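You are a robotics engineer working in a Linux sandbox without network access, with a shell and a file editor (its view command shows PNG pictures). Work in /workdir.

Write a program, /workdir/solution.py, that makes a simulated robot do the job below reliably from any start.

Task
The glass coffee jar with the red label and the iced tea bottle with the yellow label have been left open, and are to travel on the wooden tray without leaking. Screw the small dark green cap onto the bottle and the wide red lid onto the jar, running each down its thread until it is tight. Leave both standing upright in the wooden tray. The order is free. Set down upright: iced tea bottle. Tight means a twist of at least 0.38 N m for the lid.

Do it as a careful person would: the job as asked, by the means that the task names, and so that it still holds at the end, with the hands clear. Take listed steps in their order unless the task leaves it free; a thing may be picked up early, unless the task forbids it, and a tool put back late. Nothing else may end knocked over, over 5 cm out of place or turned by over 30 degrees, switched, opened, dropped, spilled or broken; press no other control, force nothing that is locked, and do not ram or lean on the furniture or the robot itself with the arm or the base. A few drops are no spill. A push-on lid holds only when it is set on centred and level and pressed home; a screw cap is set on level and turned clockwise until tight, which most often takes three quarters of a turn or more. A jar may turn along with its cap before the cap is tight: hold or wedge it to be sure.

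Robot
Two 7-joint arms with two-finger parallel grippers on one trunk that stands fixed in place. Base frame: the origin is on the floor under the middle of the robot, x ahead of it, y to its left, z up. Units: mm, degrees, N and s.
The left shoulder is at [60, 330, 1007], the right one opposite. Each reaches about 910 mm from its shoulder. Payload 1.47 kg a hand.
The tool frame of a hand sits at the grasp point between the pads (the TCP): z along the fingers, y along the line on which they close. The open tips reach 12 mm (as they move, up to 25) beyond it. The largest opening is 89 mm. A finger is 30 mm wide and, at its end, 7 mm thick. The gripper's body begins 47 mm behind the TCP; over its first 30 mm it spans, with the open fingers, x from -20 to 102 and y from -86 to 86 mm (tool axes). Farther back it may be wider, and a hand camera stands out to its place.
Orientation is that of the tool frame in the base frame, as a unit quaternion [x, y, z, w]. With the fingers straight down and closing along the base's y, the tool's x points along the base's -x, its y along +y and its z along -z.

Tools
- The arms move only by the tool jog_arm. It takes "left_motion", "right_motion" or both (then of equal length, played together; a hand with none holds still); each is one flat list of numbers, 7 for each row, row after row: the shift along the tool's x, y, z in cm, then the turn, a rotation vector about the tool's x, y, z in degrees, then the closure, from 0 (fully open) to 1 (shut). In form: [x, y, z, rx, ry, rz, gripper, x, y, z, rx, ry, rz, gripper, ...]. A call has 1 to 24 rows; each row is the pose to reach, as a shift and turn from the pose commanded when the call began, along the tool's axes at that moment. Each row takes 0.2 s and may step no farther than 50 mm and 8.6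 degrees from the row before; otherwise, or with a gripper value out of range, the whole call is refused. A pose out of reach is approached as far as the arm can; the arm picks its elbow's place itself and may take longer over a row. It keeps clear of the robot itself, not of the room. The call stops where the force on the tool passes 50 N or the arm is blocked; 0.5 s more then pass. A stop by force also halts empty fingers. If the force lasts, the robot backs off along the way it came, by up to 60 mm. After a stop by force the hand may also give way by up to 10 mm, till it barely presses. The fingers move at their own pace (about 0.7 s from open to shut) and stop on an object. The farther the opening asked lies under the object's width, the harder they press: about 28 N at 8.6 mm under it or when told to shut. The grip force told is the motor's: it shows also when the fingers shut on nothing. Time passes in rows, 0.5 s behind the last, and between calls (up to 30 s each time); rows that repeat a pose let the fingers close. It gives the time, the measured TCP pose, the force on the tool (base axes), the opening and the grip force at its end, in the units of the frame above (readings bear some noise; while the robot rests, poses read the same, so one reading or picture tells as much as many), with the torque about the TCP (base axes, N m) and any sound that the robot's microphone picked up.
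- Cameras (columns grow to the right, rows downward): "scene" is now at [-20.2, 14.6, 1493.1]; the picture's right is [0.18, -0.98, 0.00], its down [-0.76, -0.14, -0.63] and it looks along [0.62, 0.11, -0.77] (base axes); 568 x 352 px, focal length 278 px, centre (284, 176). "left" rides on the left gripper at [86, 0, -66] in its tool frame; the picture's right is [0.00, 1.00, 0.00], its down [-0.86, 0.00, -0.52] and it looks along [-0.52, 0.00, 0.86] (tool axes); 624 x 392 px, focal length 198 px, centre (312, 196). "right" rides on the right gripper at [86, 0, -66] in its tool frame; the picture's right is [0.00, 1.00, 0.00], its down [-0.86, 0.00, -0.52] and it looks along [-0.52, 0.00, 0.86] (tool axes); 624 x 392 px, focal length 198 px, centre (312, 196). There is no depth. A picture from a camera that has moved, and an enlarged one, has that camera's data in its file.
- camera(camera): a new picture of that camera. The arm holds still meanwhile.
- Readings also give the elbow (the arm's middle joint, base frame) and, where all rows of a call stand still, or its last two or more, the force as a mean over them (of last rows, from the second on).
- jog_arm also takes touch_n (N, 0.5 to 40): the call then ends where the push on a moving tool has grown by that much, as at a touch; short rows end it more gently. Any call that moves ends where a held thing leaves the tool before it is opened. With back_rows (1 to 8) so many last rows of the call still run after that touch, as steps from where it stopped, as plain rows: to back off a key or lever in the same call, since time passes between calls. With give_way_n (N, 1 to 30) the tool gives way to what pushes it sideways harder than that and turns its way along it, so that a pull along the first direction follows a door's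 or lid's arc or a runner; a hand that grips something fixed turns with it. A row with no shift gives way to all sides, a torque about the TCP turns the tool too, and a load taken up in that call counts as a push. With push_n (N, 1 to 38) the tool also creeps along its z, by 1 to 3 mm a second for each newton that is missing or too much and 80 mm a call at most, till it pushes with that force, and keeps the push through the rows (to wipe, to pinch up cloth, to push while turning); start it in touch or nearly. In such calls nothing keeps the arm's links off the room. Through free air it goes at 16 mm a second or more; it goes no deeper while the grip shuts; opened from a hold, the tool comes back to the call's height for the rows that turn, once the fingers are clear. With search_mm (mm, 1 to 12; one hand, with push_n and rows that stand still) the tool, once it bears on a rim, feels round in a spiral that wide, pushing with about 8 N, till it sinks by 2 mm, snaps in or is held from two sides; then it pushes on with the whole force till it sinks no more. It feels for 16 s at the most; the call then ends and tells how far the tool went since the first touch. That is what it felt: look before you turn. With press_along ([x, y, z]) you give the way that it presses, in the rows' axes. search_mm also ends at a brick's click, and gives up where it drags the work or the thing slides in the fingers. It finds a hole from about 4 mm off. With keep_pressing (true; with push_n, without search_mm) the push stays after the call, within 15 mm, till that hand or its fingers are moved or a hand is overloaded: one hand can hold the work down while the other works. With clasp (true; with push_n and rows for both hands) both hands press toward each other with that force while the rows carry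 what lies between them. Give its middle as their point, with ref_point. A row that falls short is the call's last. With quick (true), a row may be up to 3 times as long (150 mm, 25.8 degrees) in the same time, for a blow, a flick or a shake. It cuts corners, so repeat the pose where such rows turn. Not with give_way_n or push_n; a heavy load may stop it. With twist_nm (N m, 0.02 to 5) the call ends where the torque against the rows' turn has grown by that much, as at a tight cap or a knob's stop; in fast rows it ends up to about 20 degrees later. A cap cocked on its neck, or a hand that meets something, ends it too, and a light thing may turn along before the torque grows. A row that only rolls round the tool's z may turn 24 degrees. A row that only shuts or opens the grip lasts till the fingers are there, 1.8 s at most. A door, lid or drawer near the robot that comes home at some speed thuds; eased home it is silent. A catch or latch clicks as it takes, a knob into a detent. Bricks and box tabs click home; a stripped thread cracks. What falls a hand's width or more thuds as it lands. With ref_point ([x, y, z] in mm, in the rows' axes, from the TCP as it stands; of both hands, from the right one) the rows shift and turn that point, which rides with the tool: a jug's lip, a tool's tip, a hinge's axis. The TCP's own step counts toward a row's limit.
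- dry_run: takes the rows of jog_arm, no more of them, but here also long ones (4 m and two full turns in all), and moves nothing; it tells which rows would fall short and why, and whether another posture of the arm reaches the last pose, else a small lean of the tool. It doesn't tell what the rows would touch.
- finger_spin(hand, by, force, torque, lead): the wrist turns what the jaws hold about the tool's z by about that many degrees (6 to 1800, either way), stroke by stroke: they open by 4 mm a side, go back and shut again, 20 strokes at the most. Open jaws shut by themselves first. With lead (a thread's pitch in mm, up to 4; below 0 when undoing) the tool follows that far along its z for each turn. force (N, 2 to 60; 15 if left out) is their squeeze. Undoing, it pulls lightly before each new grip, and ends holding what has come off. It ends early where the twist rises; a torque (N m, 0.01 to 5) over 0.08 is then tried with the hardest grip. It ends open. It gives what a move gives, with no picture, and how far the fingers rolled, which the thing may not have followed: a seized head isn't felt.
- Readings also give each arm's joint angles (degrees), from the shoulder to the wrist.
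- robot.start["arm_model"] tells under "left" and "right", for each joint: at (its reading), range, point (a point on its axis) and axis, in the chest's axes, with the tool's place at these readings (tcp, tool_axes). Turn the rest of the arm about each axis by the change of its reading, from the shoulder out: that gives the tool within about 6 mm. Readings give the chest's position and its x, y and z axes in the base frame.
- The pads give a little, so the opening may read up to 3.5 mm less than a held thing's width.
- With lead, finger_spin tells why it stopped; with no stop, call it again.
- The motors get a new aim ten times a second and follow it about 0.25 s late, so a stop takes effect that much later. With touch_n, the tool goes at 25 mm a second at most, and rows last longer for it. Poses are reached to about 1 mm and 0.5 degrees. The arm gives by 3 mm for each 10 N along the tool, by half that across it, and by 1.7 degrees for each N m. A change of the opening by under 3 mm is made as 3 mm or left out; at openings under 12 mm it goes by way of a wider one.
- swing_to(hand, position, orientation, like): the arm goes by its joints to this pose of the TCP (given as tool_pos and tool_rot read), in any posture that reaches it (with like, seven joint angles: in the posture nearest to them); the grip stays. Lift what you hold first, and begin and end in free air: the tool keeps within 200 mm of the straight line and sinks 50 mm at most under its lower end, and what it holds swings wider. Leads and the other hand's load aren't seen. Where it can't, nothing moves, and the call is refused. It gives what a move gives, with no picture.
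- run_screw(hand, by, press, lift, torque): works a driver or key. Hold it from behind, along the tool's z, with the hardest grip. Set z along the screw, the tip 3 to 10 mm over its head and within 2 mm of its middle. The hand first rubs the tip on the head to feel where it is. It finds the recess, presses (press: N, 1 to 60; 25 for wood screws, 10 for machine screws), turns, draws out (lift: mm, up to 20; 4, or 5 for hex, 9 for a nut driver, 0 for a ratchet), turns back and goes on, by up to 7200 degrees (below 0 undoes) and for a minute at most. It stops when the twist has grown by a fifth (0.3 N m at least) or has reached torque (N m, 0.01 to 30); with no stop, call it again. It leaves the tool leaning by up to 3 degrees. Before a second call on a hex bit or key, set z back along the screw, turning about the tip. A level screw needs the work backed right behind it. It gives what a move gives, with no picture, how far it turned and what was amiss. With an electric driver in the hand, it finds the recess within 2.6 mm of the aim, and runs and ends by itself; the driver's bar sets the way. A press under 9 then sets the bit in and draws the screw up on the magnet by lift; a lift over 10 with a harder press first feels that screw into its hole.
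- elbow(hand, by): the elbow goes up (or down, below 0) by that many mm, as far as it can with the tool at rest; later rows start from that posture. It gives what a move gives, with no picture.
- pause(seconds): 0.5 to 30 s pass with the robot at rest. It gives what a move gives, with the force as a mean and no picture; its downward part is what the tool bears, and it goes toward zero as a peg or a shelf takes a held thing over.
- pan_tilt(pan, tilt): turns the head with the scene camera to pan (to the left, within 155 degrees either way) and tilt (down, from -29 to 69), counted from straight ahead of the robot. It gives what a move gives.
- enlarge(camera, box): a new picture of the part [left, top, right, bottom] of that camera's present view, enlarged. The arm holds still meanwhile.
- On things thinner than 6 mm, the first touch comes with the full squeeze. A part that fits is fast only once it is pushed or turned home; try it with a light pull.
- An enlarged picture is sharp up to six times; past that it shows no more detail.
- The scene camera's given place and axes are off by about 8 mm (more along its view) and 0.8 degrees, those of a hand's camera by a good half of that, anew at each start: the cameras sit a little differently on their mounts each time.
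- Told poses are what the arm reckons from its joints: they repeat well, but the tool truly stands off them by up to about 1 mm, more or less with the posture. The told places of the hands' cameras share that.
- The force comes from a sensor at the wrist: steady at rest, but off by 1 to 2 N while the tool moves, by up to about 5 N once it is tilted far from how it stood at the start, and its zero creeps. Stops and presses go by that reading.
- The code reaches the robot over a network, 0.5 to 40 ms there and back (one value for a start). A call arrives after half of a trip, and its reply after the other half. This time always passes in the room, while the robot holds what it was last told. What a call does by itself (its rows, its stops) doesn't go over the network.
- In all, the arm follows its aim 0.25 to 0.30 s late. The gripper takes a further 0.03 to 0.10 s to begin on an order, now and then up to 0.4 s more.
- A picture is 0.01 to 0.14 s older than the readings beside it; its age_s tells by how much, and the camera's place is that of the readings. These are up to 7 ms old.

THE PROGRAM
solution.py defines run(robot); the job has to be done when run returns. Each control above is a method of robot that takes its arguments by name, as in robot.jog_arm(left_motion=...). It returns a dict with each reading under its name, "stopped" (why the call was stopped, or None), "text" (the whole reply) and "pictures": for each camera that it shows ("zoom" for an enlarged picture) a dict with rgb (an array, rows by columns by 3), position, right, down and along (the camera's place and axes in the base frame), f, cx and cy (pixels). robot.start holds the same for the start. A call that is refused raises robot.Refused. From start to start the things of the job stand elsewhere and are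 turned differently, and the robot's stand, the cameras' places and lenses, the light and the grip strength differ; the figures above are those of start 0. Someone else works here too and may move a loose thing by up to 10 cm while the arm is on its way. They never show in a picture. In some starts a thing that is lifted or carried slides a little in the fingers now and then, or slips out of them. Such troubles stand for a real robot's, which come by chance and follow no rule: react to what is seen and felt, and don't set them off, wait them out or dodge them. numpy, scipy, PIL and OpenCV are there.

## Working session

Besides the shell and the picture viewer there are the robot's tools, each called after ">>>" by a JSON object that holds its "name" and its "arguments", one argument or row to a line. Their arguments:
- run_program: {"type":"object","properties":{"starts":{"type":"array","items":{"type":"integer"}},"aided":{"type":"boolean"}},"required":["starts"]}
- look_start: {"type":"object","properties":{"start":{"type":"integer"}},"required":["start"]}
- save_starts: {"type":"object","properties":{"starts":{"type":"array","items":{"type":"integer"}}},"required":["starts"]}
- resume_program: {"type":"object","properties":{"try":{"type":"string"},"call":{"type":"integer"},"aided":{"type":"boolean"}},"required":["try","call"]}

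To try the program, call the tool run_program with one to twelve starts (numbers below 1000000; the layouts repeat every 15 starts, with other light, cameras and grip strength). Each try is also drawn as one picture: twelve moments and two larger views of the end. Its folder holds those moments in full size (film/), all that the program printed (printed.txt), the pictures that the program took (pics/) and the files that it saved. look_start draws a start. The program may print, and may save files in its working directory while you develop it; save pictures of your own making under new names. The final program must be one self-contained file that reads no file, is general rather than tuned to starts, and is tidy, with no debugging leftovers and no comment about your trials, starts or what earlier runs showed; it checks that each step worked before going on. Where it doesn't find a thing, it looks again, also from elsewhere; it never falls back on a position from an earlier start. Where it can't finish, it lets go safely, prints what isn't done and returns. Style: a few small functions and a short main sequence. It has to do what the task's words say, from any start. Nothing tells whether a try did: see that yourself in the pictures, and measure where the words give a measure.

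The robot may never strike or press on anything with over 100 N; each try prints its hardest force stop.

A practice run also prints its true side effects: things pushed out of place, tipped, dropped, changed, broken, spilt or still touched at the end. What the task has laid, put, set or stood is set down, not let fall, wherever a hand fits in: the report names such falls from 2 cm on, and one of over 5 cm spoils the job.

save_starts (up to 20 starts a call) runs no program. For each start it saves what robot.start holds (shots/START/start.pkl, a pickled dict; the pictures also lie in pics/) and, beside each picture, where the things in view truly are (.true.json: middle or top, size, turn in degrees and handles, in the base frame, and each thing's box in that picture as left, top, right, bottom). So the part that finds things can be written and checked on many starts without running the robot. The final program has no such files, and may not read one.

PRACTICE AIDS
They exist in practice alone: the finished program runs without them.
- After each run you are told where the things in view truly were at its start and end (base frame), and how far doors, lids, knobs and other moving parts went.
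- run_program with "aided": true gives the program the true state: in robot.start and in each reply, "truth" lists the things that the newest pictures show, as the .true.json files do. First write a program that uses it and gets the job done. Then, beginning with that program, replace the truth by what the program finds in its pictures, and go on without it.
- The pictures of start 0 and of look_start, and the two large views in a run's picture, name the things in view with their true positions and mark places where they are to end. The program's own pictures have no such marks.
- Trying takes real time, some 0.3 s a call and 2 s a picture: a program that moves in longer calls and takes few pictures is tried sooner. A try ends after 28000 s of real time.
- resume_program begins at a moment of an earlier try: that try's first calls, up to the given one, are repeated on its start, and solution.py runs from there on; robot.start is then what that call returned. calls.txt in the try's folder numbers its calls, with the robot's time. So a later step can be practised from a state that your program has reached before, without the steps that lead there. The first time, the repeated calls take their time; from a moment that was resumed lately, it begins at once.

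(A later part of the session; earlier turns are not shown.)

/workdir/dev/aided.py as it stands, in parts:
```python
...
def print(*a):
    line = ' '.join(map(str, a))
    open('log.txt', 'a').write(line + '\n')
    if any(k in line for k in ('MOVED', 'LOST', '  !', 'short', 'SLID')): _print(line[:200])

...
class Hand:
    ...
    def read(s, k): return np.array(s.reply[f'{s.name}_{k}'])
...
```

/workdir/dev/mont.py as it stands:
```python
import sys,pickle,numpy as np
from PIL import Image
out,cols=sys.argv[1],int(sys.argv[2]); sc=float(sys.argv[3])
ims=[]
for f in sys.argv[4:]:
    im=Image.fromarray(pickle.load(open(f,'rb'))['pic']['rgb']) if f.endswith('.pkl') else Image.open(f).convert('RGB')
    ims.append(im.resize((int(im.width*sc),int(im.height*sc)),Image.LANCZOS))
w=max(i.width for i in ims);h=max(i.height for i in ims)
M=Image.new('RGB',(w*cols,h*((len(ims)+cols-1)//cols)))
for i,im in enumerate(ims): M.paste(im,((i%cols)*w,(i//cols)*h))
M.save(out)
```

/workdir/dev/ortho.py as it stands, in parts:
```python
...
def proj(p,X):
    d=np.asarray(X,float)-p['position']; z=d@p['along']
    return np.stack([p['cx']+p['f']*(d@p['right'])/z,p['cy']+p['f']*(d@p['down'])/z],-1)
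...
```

```bash
cd /workdir && R=runs/013_start1011; python3 dev/mont.py v.png 3 1 $R/d001* $R/d002* $R/d003* $R/d004* $R/d005* $R/d006* $R/d007* $R/d008* $R/d009* $R/d011* $R/d012* $R/d013*; python3 dev/mont.py v2.png 3 1 $R/d014* $R/d015* $R/d016* $R/d017* $R/d018* $R/d019* $R/d020* $R/d021* $R/d024* $R/d025* $R/d028* $R/d031*; cat $R/log.txt; nproc
```

```text
[  0.8 -41.   -9.1 115.3   3.1  76.6 -17.4]
[-12.2 -40.3  -2.4 115.2  10.4  77.5 -24.1]
 pick [ 440. -220.  907.] 16.14433878028348 62.631072612188305
   held lift [-0.   0.6 19.6] tilt 1 gap 40.5
   held up [ 0.1  0.1 19.5] tilt 0 gap 40.5
   held wait [ 0.3  1.  19.1] tilt 0 gap 40.5
 hold [ 528.  -80. 1001.] -1.2205763737699158 16.028963673457127
   q [  41.    12.7   31.5  131.6 -109.5   83.5  142.6] [ 124.1  237.8 1282.9]
   gap 62.7 [  35.    19.4   25.4  122.  -120.2   75.3  141.2]
   held over [ 0.3  0.9 19.5] tilt 0 gap 39.9
   held near [-0.3  0.6 19.1] tilt 0 gap 39.9
   seat -0.39999999999997726
   turn 79 -1.4 0.03
   turn 80 -1.7 0.03
   turn 80 -2.5 0.05
   turn 12 -2.5 -0.17
   tight [0.16, 0.25, 0.24, 0.28, 0.34, 0.32, 0.36, 0.88] 95.0
 carry gap 39.9 [ 10.  -19.7  17.7 134.1  15.3  19.9 -11.2]
    clift [   4.4    1.5 -101.7] 0 39.9 [ 0.1 -0.2 -4.1] [  8.3 -21.2  16.8 121.1  12.6  34.6  -8.9]
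    over [   4.9    0.2 -101.7] 0 39.9 [ 0.3 -0.8 -3.7] [  7.3  20.8  16.1  75.1 -10.   39.9   5.6]
    stopped in row 8 (right hand): the force on the tool changed by as much as was asked; the commanded pose now lies on the row's line, as far along as the tool got [-0.10256232  0.3214401   0.05735931]
 pick [478. 220. 913.] -14.743562836470735 82.7454400601593
   held lift [-0.8  0.3 10. ] tilt 0 gap 64.5
   held up [-0.7  0.4 10.7] tilt 0 gap 64.5
   held wait [-0.7  0.6 10.6] tilt 0 gap 64.5
 hold [541.  41. 981.] 2.6433531159450325 171.5321491319954
   q [  38.9    5.7   28.   139.5 -113.4   77.3  146.7] [ 103. -263. 1294.]
   gap 78.9 [  32.9   14.9   22.   127.6 -124.4   71.   145.4]
   held over [-1.   0.1  8.5] tilt 0 gap 64.5
   held near [-0.4 -0.3  8.2] tilt 0 gap 64.5
   seat 17.799999999999983
   searched [ 0.   0.1 -1.5]
   turn 80 -2.3 0.04
   turn 80 -3.0 0.08
   turn 80 -3.5 0.05
   turn 7 -2.9 -0.16
   tight [0.14, 0.34, 0.33, 0.47, 0.47, 0.55, 0.71] -170.0
 carry gap 65.7 [ 23.2 -10.2   8.  133.7   4.2  11.5  -3.2]
    clift [  3.   -1.9 -77.1] 0 65.7 [ 0.4 -0.2 -4.9] [ 22.7 -14.2   7.9 123.4   3.8  25.9  -2.6]
    over [  4.1  -2.2 -77.3] 0 65.7 [ 0.2  0.  -4.8] [17.5 19.4  2.5 83.6 -1.5 31.6  1.1]
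    stopped in row 7 (left hand): the force on the tool changed by as much as was asked; the commanded pose now lies on the row's line, as far along as the tool got [-0.20256232  0.2785599   0.45735931]
2
```

View /workdir/v.png

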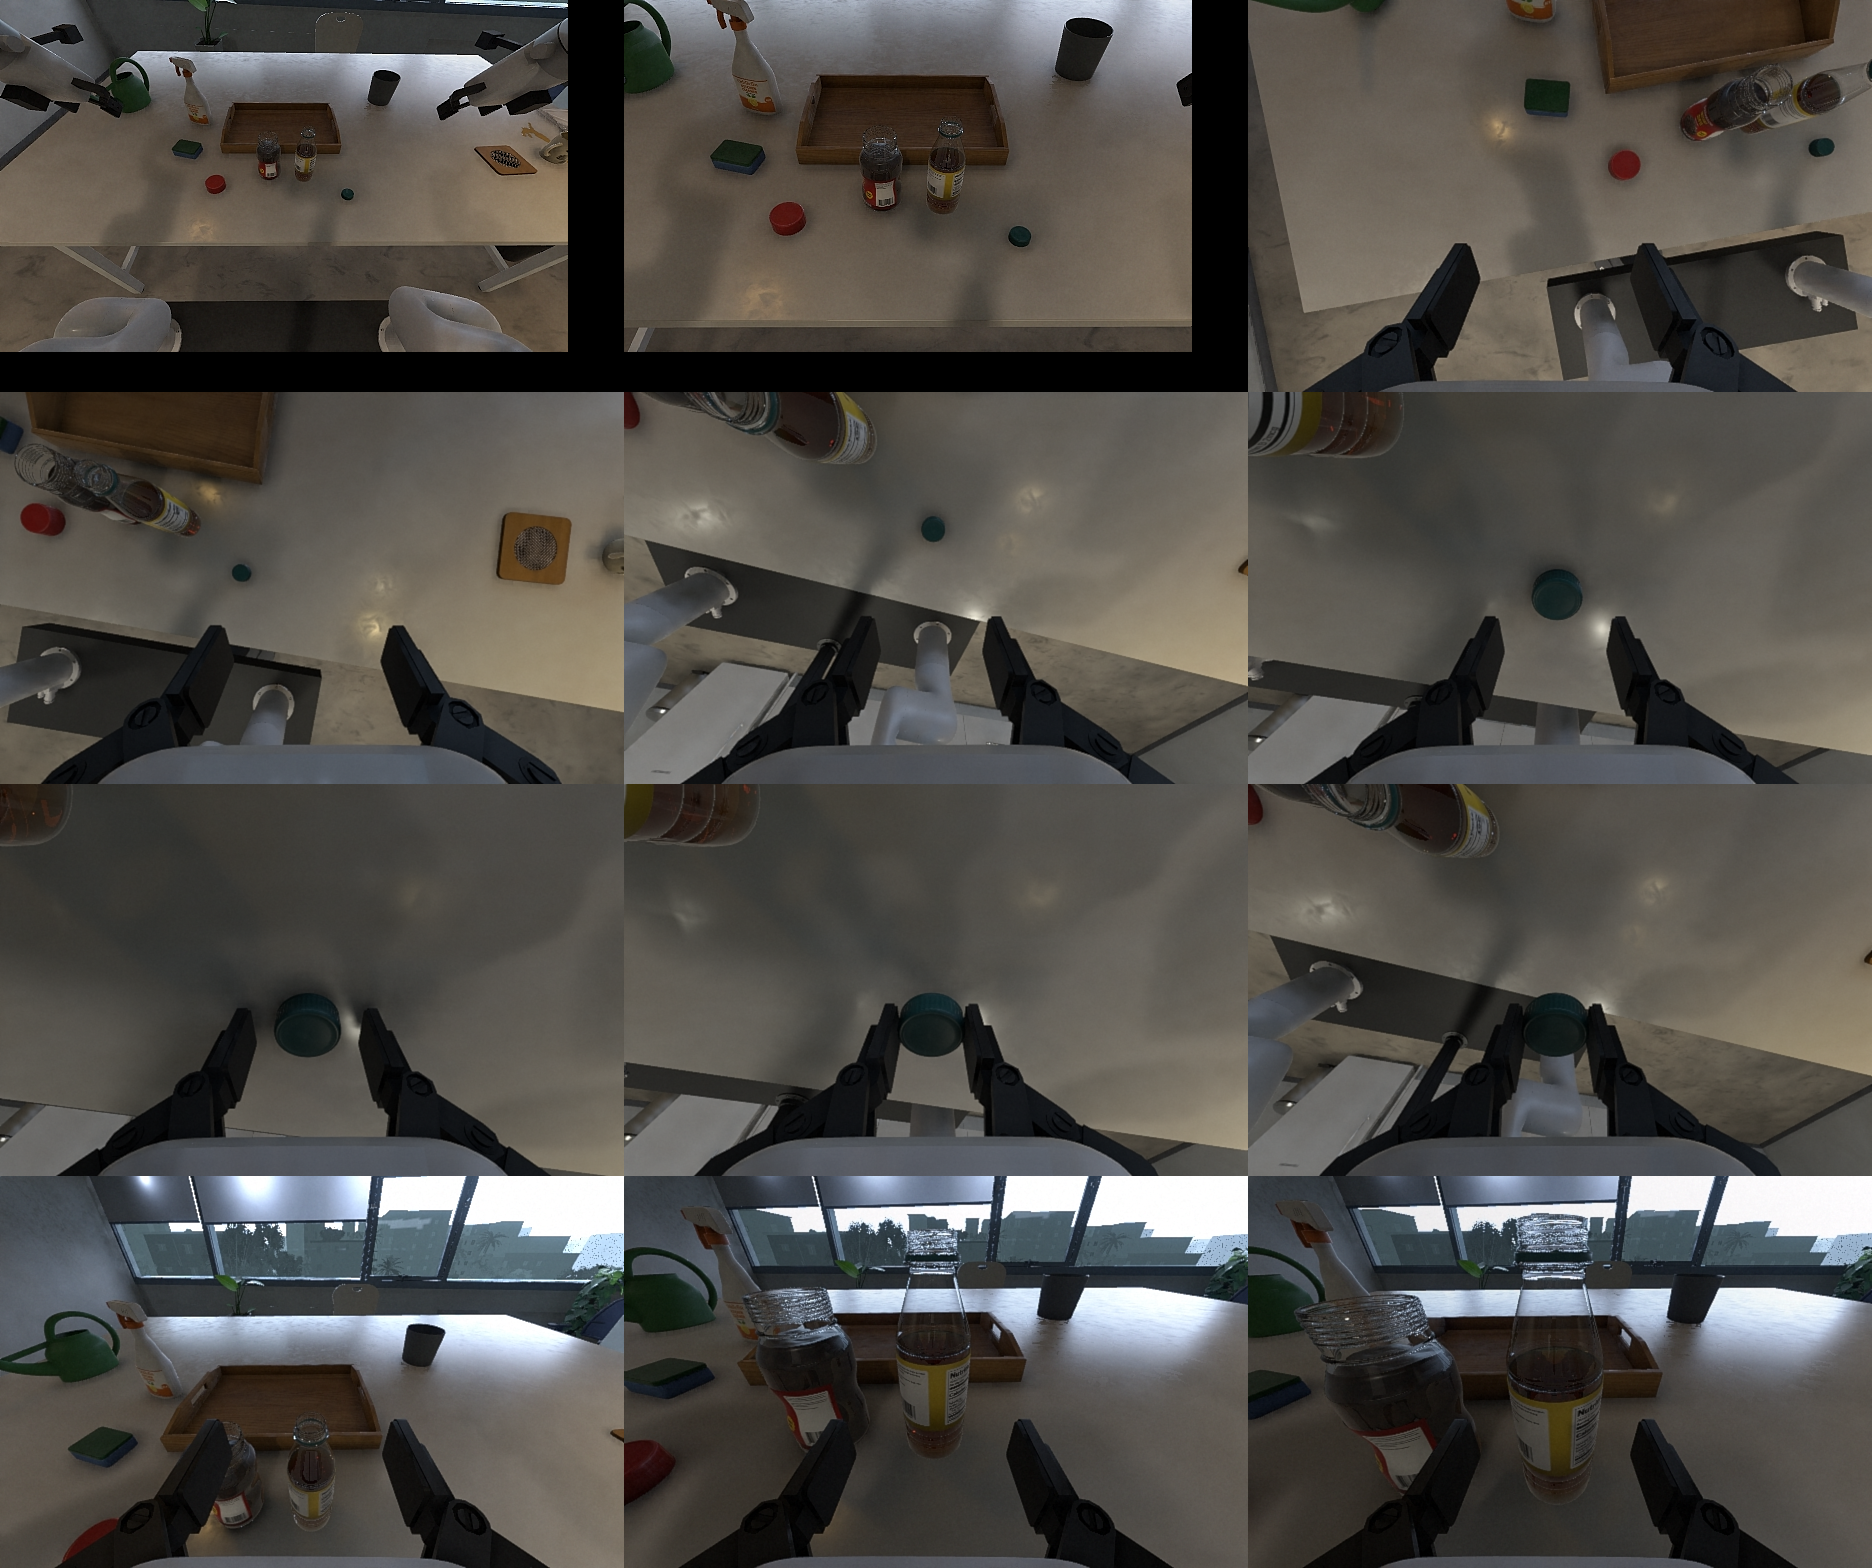

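View /workdir/v2.png

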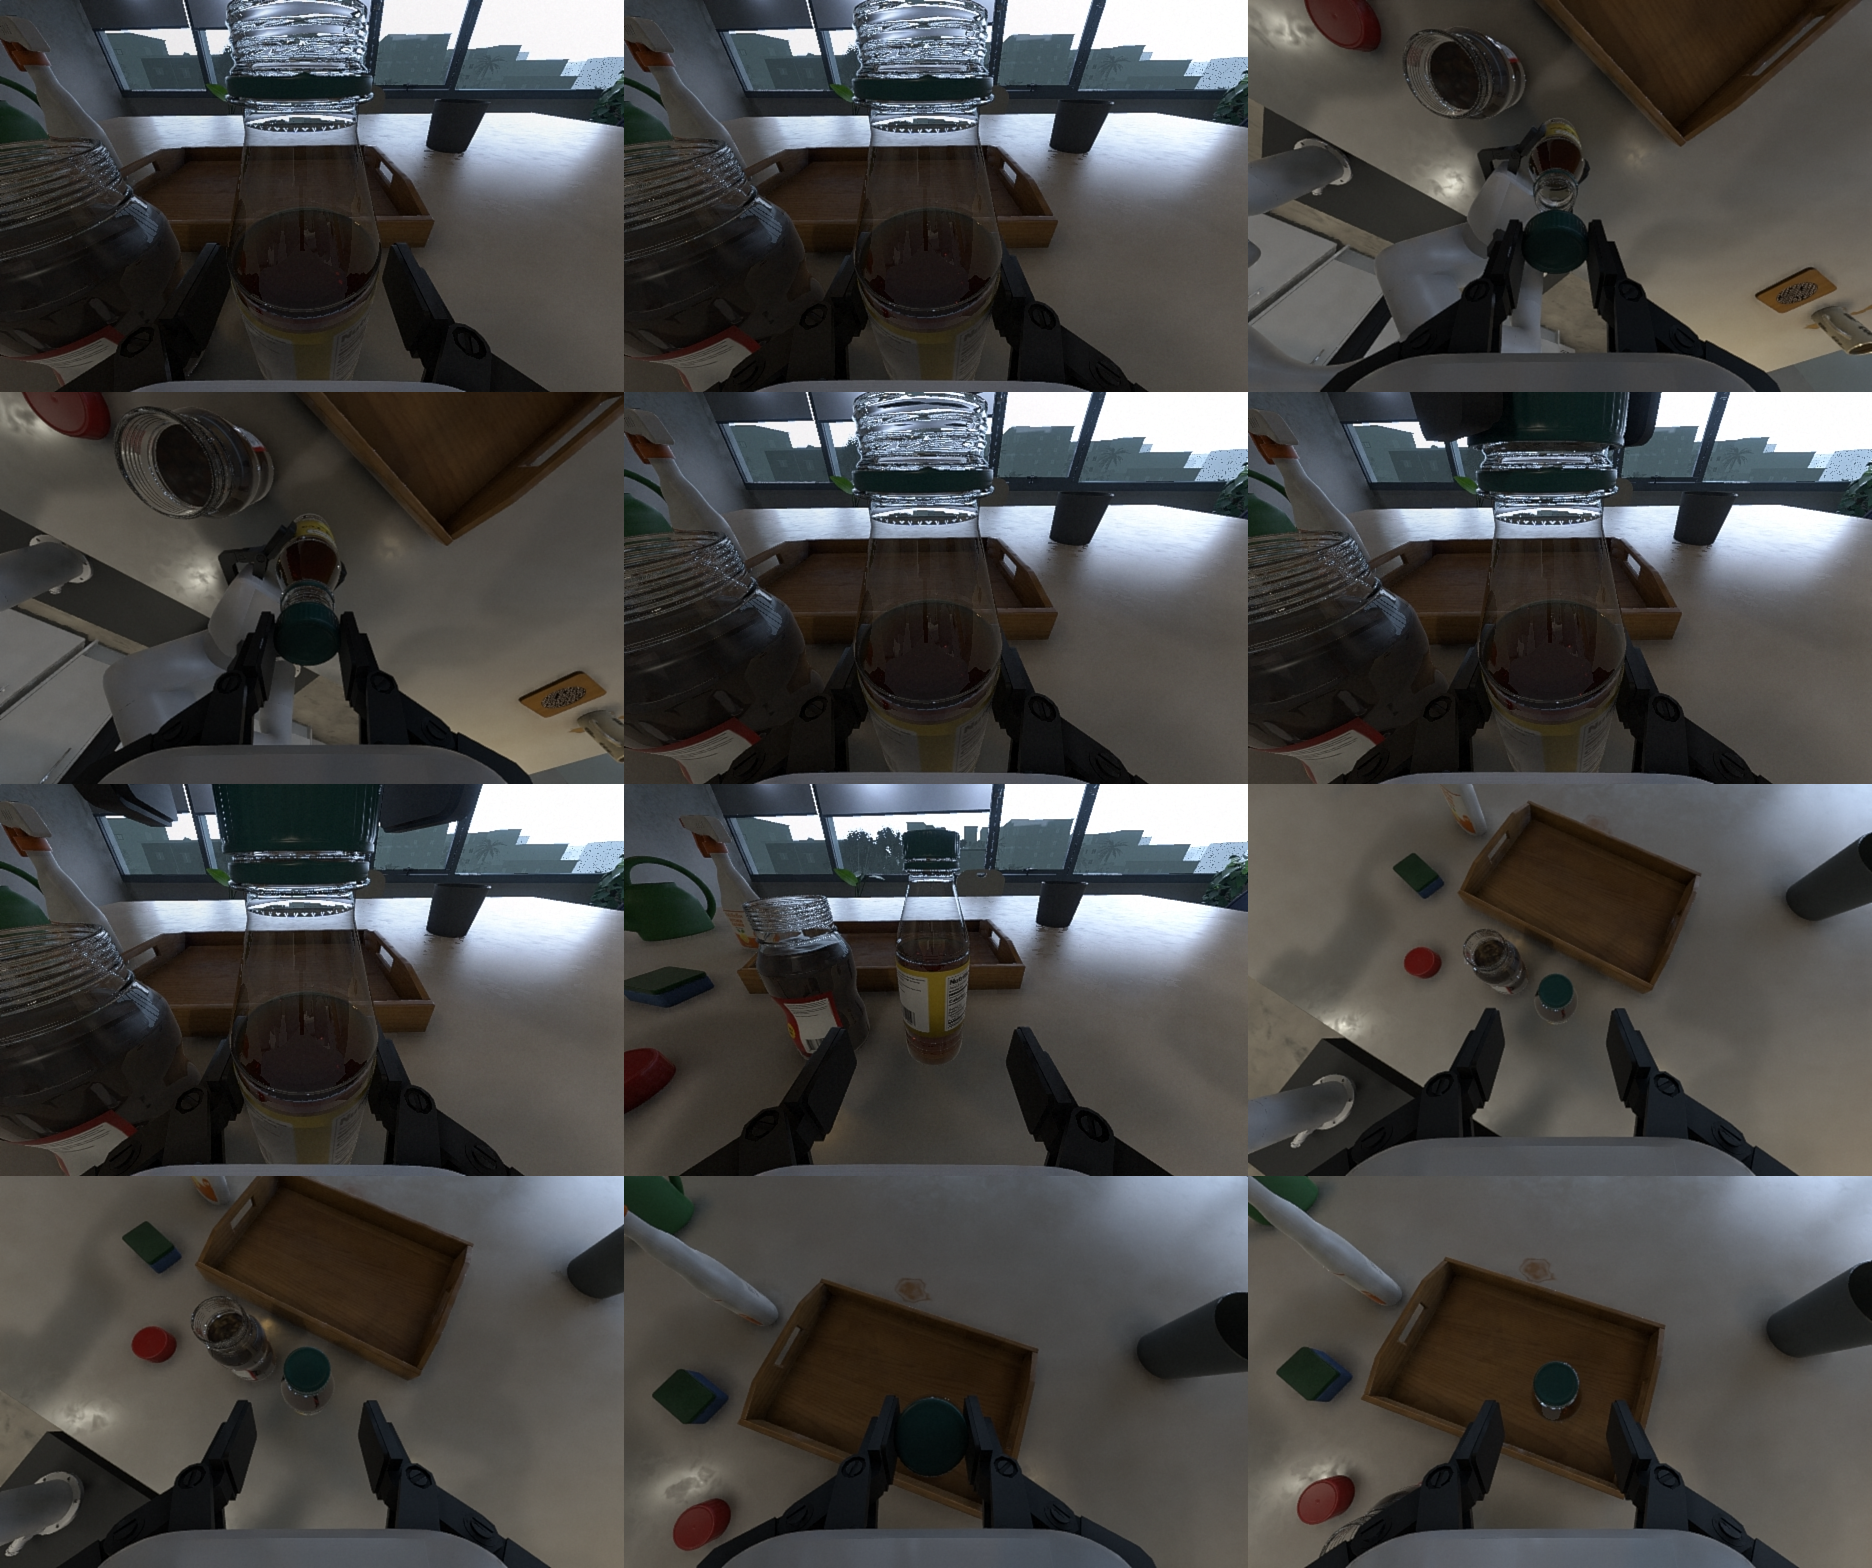

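```bash
cd /workdir && cat > dev/data.py <<'EOF'
import pickle,glob,os,numpy as np
RUNS=sorted(glob.glob('/workdir/runs/011_*')+glob.glob('/workdir/runs/012_*')+glob.glob('/workdir/runs/013_*'))
def files(run,tag): return sorted(glob.glob(f'{run}/d???_{tag}.pkl'))
def load(f): return pickle.load(open(f,'rb'))
def truth(d):
    o={}
    for t in d['reply']['truth']:
        k={'iced tea bottle':'bottle','coffee jar':'jar','tray':'tray'}.get(t['name']) or ('lid' if t['size'][0]>52 else 'cap')
        o[k]=dict(t,c=np.array(t.get('centre',t.get('top'))))
    return o
EOF
python3 - <<'EOF'
import sys; sys.path.insert(0,'dev')
from data import *
from PIL import Image
ims=[]
for r in RUNS:
    f=files(r,'i_scene')
    if not f: print('none',r); continue
    p=load(f[0])['pic']; ims.append(p['rgb'][40:300,60:500])
print(len(ims), p['f'], {k:v for k,v in p.items() if k!='rgb'})
while len(ims)%4: ims.append(ims[0]*0)
Image.fromarray(np.vstack([np.hstack(ims[i:i+4]) for i in range(0,len(ims),4)])).save('v.png')
d=load(files(RUNS[3],'i_chigh')[0]); p=d['pic']; print({k:v for k,v in p.items() if k!='rgb'})
a=p['rgb'][200:392,130:500]
a=(255*(a/255.)**.5).astype(np.uint8)
Image.fromarray(a).resize((370*4,192*4),Image.LANCZOS).save('v2.png')
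EOF
```

```text
21 485.5 {'position': array([-1.6200e+01, -2.0000e-01,  1.4971e+03]), 'right': array([-0.0016, -1.    ,  0.    ]), 'down': array([-0.7429,  0.0012, -0.6694]), 'along': array([ 0.6694, -0.0011, -0.7429]), 'f': 485.5, 'cx': 284.0, 'cy': 204.2, 'age_s': 0.03}
{'position': array([ 379.3, -142.8, 1319.6]), 'right': array([ 0.5021, -0.8648,  0.0054]), 'down': array([-0.8395, -0.489 , -0.2368]), 'along': array([ 0.2075,  0.1144, -0.9716]), 'f': 198.5, 'cx': 312.0, 'cy': 196.0, 'age_s': 0.038}
```

View /workdir/v.png

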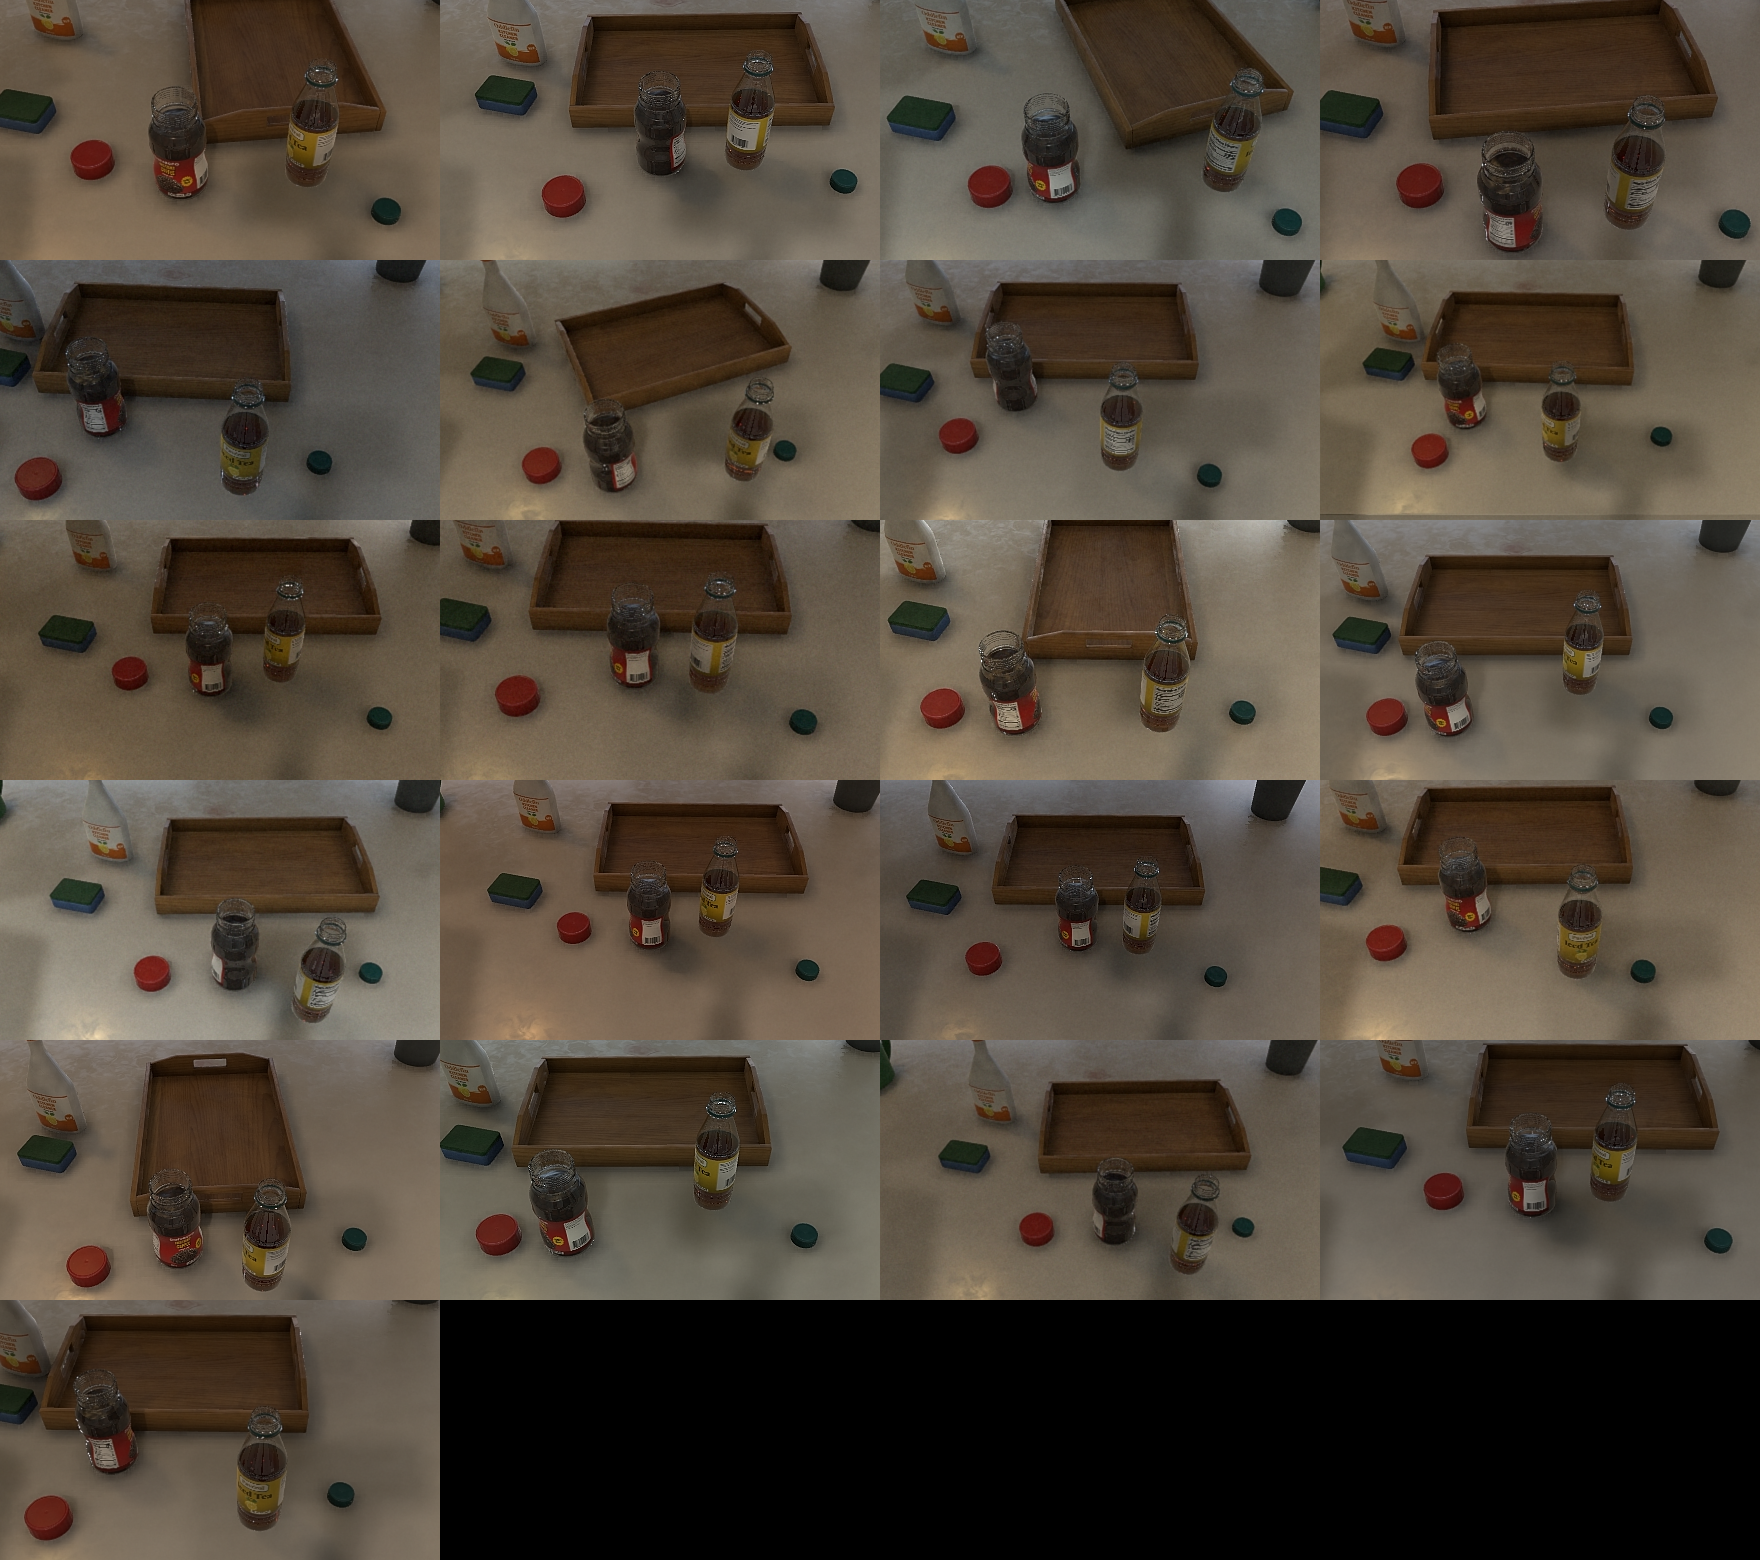

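View /workdir/v2.png

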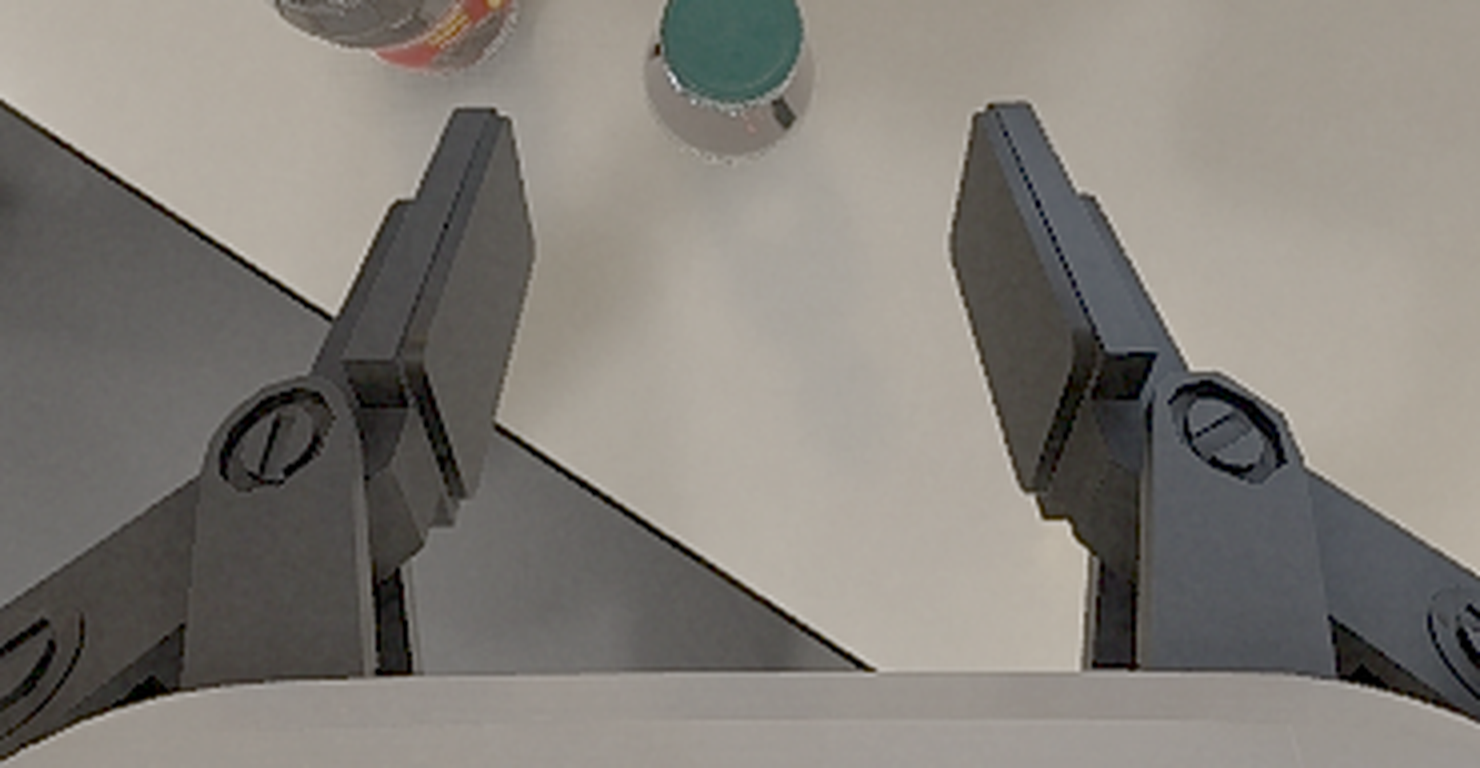

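```bash
cd /workdir && cat > dev/stats.py <<'EOF'
import sys; sys.path.insert(0,'dev')
from data import *
from ortho import proj
import cv2
import matplotlib; matplotlib.use('Agg'); import matplotlib.pyplot as plt
rng=np.random.default_rng(0)
def feats(rgb):
    a=cv2.GaussianBlur(rgb.astype(np.float32),(0,0),0.8)
    a=np.log(a/np.median(a,(0,1))+0.08)
    return np.dstack([a[...,0]-a[...,1],a[...,2]-a[...,1],a.mean(-1)])
def cyl(c,r,h0,h1,n=60):
    a=rng.uniform(0,6.28,n); q=r*np.sqrt(rng.uniform(0,1,n))
    return np.c_[c[0]+q*np.cos(a),c[1]+q*np.sin(a),900+rng.uniform(h0,h1,n)]
fig,ax=plt.subplots(3,2,figsize=(18,20))
for row,tags in enumerate([['i_scene'],['i_caplow','c_caplow','i_park'],['i_vhigh','c_vhigh','i_vpre','c_vpre']]):
  S={}
  for r in RUNS:
    for tag in tags:
      for f in files(r,tag):
        d=load(f);p=d['pic'];T=truth(d);F=feats(p['rgb'])
        def add(k,P):
            q=proj(p,P).astype(int); ok=(q[:,0]>=0)&(q[:,0]<F.shape[1])&(q[:,1]>=0)&(q[:,1]<F.shape[0])
            S.setdefault(k,[]).append(F[q[ok,1],q[ok,0]])
        if 'cap' in T and T['cap']['c'][2]<920 and row<2: add('cap',cyl(T['cap']['c'],8,7,15))
        if 'lid' in T and T['lid']['c'][2]<920 and row<2: add('lid',cyl(T['lid']['c'],18,13,26))
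        if 'jar' in T and (row==0 or tag[:3]=='c_v'): add('jar',cyl(T['jar']['c'],22,70,115))
        if 'bottle' in T and (row==0 or tag[:3]=='i_v'): add('label',cyl(T['bottle']['c'],25,35,80));
        if 'bottle' in T and row==0:add('tea',cyl(T['bottle']['c'],15,105,120))
        if 'tray' in T and row<2: add('tray',cyl(T['tray']['c']+[40,0,0],80,9,9))
        if row==0: add('table',cyl([340,0],20,0,0,1)+rng.uniform(-1,1,(60,3))*[10,400,0]);add('table',cyl([640,-400],120,0,0))
  for k,col in dict(table='gray',tray='peru',tea='m',label='y',jar='k',cap='c',lid='r').items():
    if k in S:
        v=np.vstack(S[k]); ax[row,0].scatter(v[:,0],v[:,1],c=col,s=3); ax[row,1].scatter(v[:,0]-v[:,1],v[:,2],c=col,s=3)
  ax[row,0].grid();ax[row,1].grid()
plt.tight_layout();plt.savefig('v.png',dpi=80)
EOF
python3 dev/stats.py
```

```text
Traceback (most recent call last):
  File "/workdir/dev/stats.py", line 5, in <module>
    import matplotlib; matplotlib.use('Agg'); import matplotlib.pyplot as plt
    ^^^^^^^^^^^^^^^^^
ModuleNotFoundError: No module named 'matplotlib'
```

View /workdir/v.png

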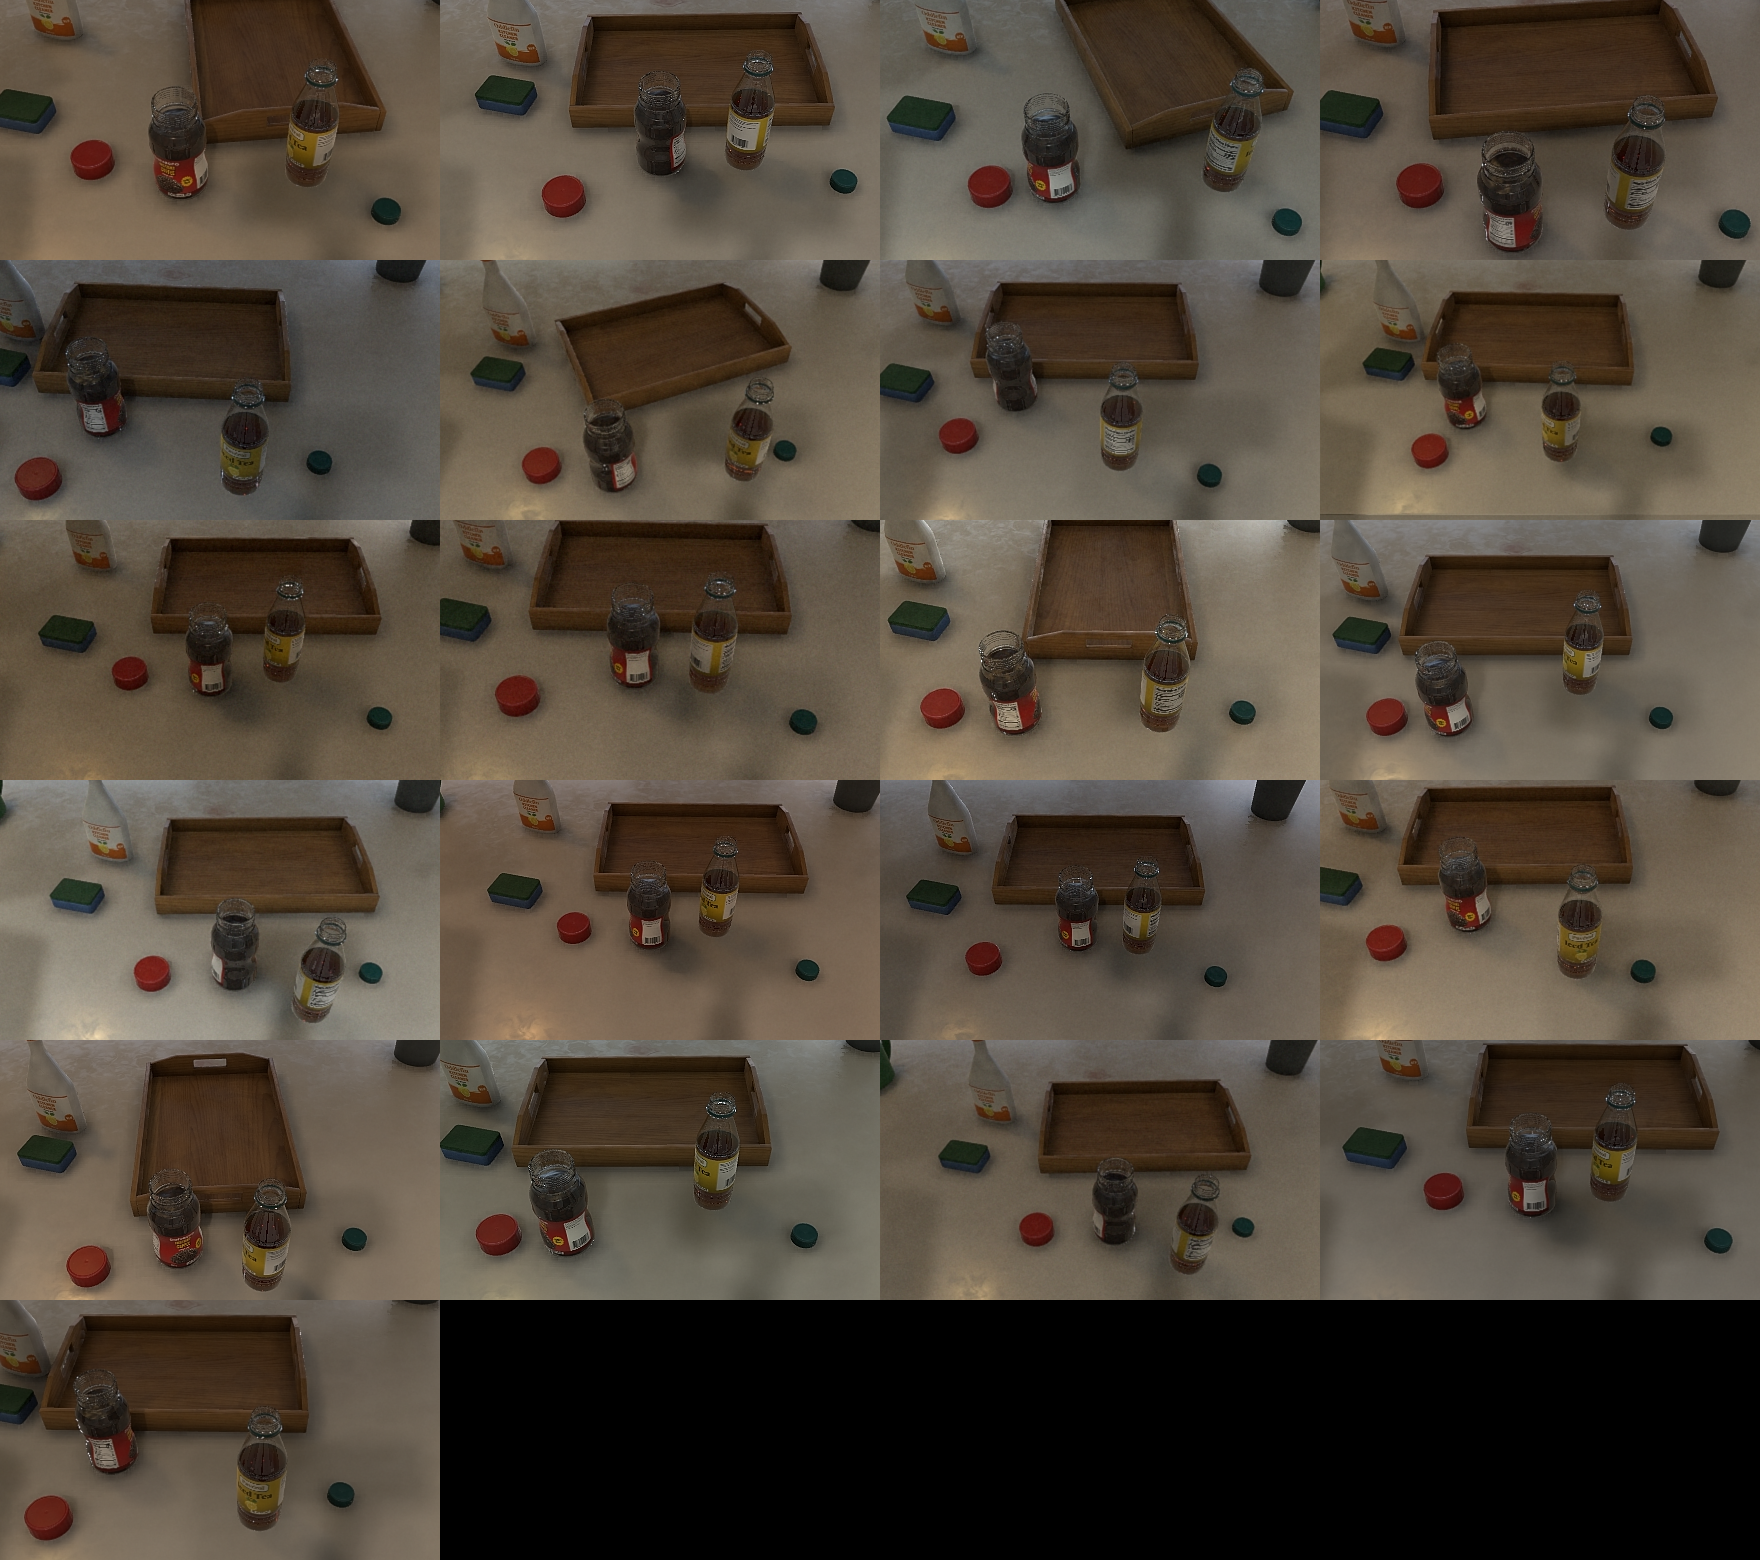

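```bash
cd /workdir && python3 - <<'EOF'
s=open('dev/stats.py').read()
s=s.replace("import matplotlib; matplotlib.use('Agg'); import matplotlib.pyplot as plt\n","")
s=s.replace("fig,ax=plt.subplots(3,2,figsize=(18,20))","M=np.full((3*500,1400,3),255,np.uint8)")
i=s.index("  for k,col in dict(")
s=s[:i]+'''  for j in range(2):
    A=M[row*500:row*500+500,j*700:j*700+700]
    for g in np.arange(-2,2.1,.5):
        cv2.line(A,(int(350+g*160),0),(int(350+g*160),500),(200,200,200)); cv2.line(A,(0,int(200-g*160)),(700,int(200-g*160)),(200,200,200))
        cv2.putText(A,str(g),(int(350+g*160),490),0,.4,(0,0,0)); cv2.putText(A,str(g),(0,int(200-g*160)),0,.4,(0,0,0))
    for k,col in dict(label=(0,200,220),tray=(40,100,180),tea=(255,0,255),jar=(0,0,0),table=(0,200,0),cap=(200,200,0),lid=(0,0,255)).items():
      if k in S:
        v=np.vstack(S[k]); u=v[:,:2] if j==0 else np.c_[v[:,0]-v[:,1],v[:,2]]
        for a,b in u: cv2.circle(A,(int(350+a*160),int(200-b*160)),1,col,-1)
cv2.imwrite('v.png',M)
'''
open('dev/stats.py','w').write(s)
EOF
python3 dev/stats.py
```

```text
Traceback (most recent call last):
  File "/workdir/dev/stats.py", line 19, in <module>
    d=load(f);p=d['pic'];T=truth(d);F=feats(p['rgb'])
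                           ~~~~~^^^
  File "/workdir/dev/data.py", line 8, in truth
    k={'iced tea bottle':'bottle','coffee jar':'jar','tray':'tray'}.get(t['name']) or ('lid' if t['size'][0]>52 else 'cap')
                                                                                                ~^^^^^^^^
KeyError: 'size'
```

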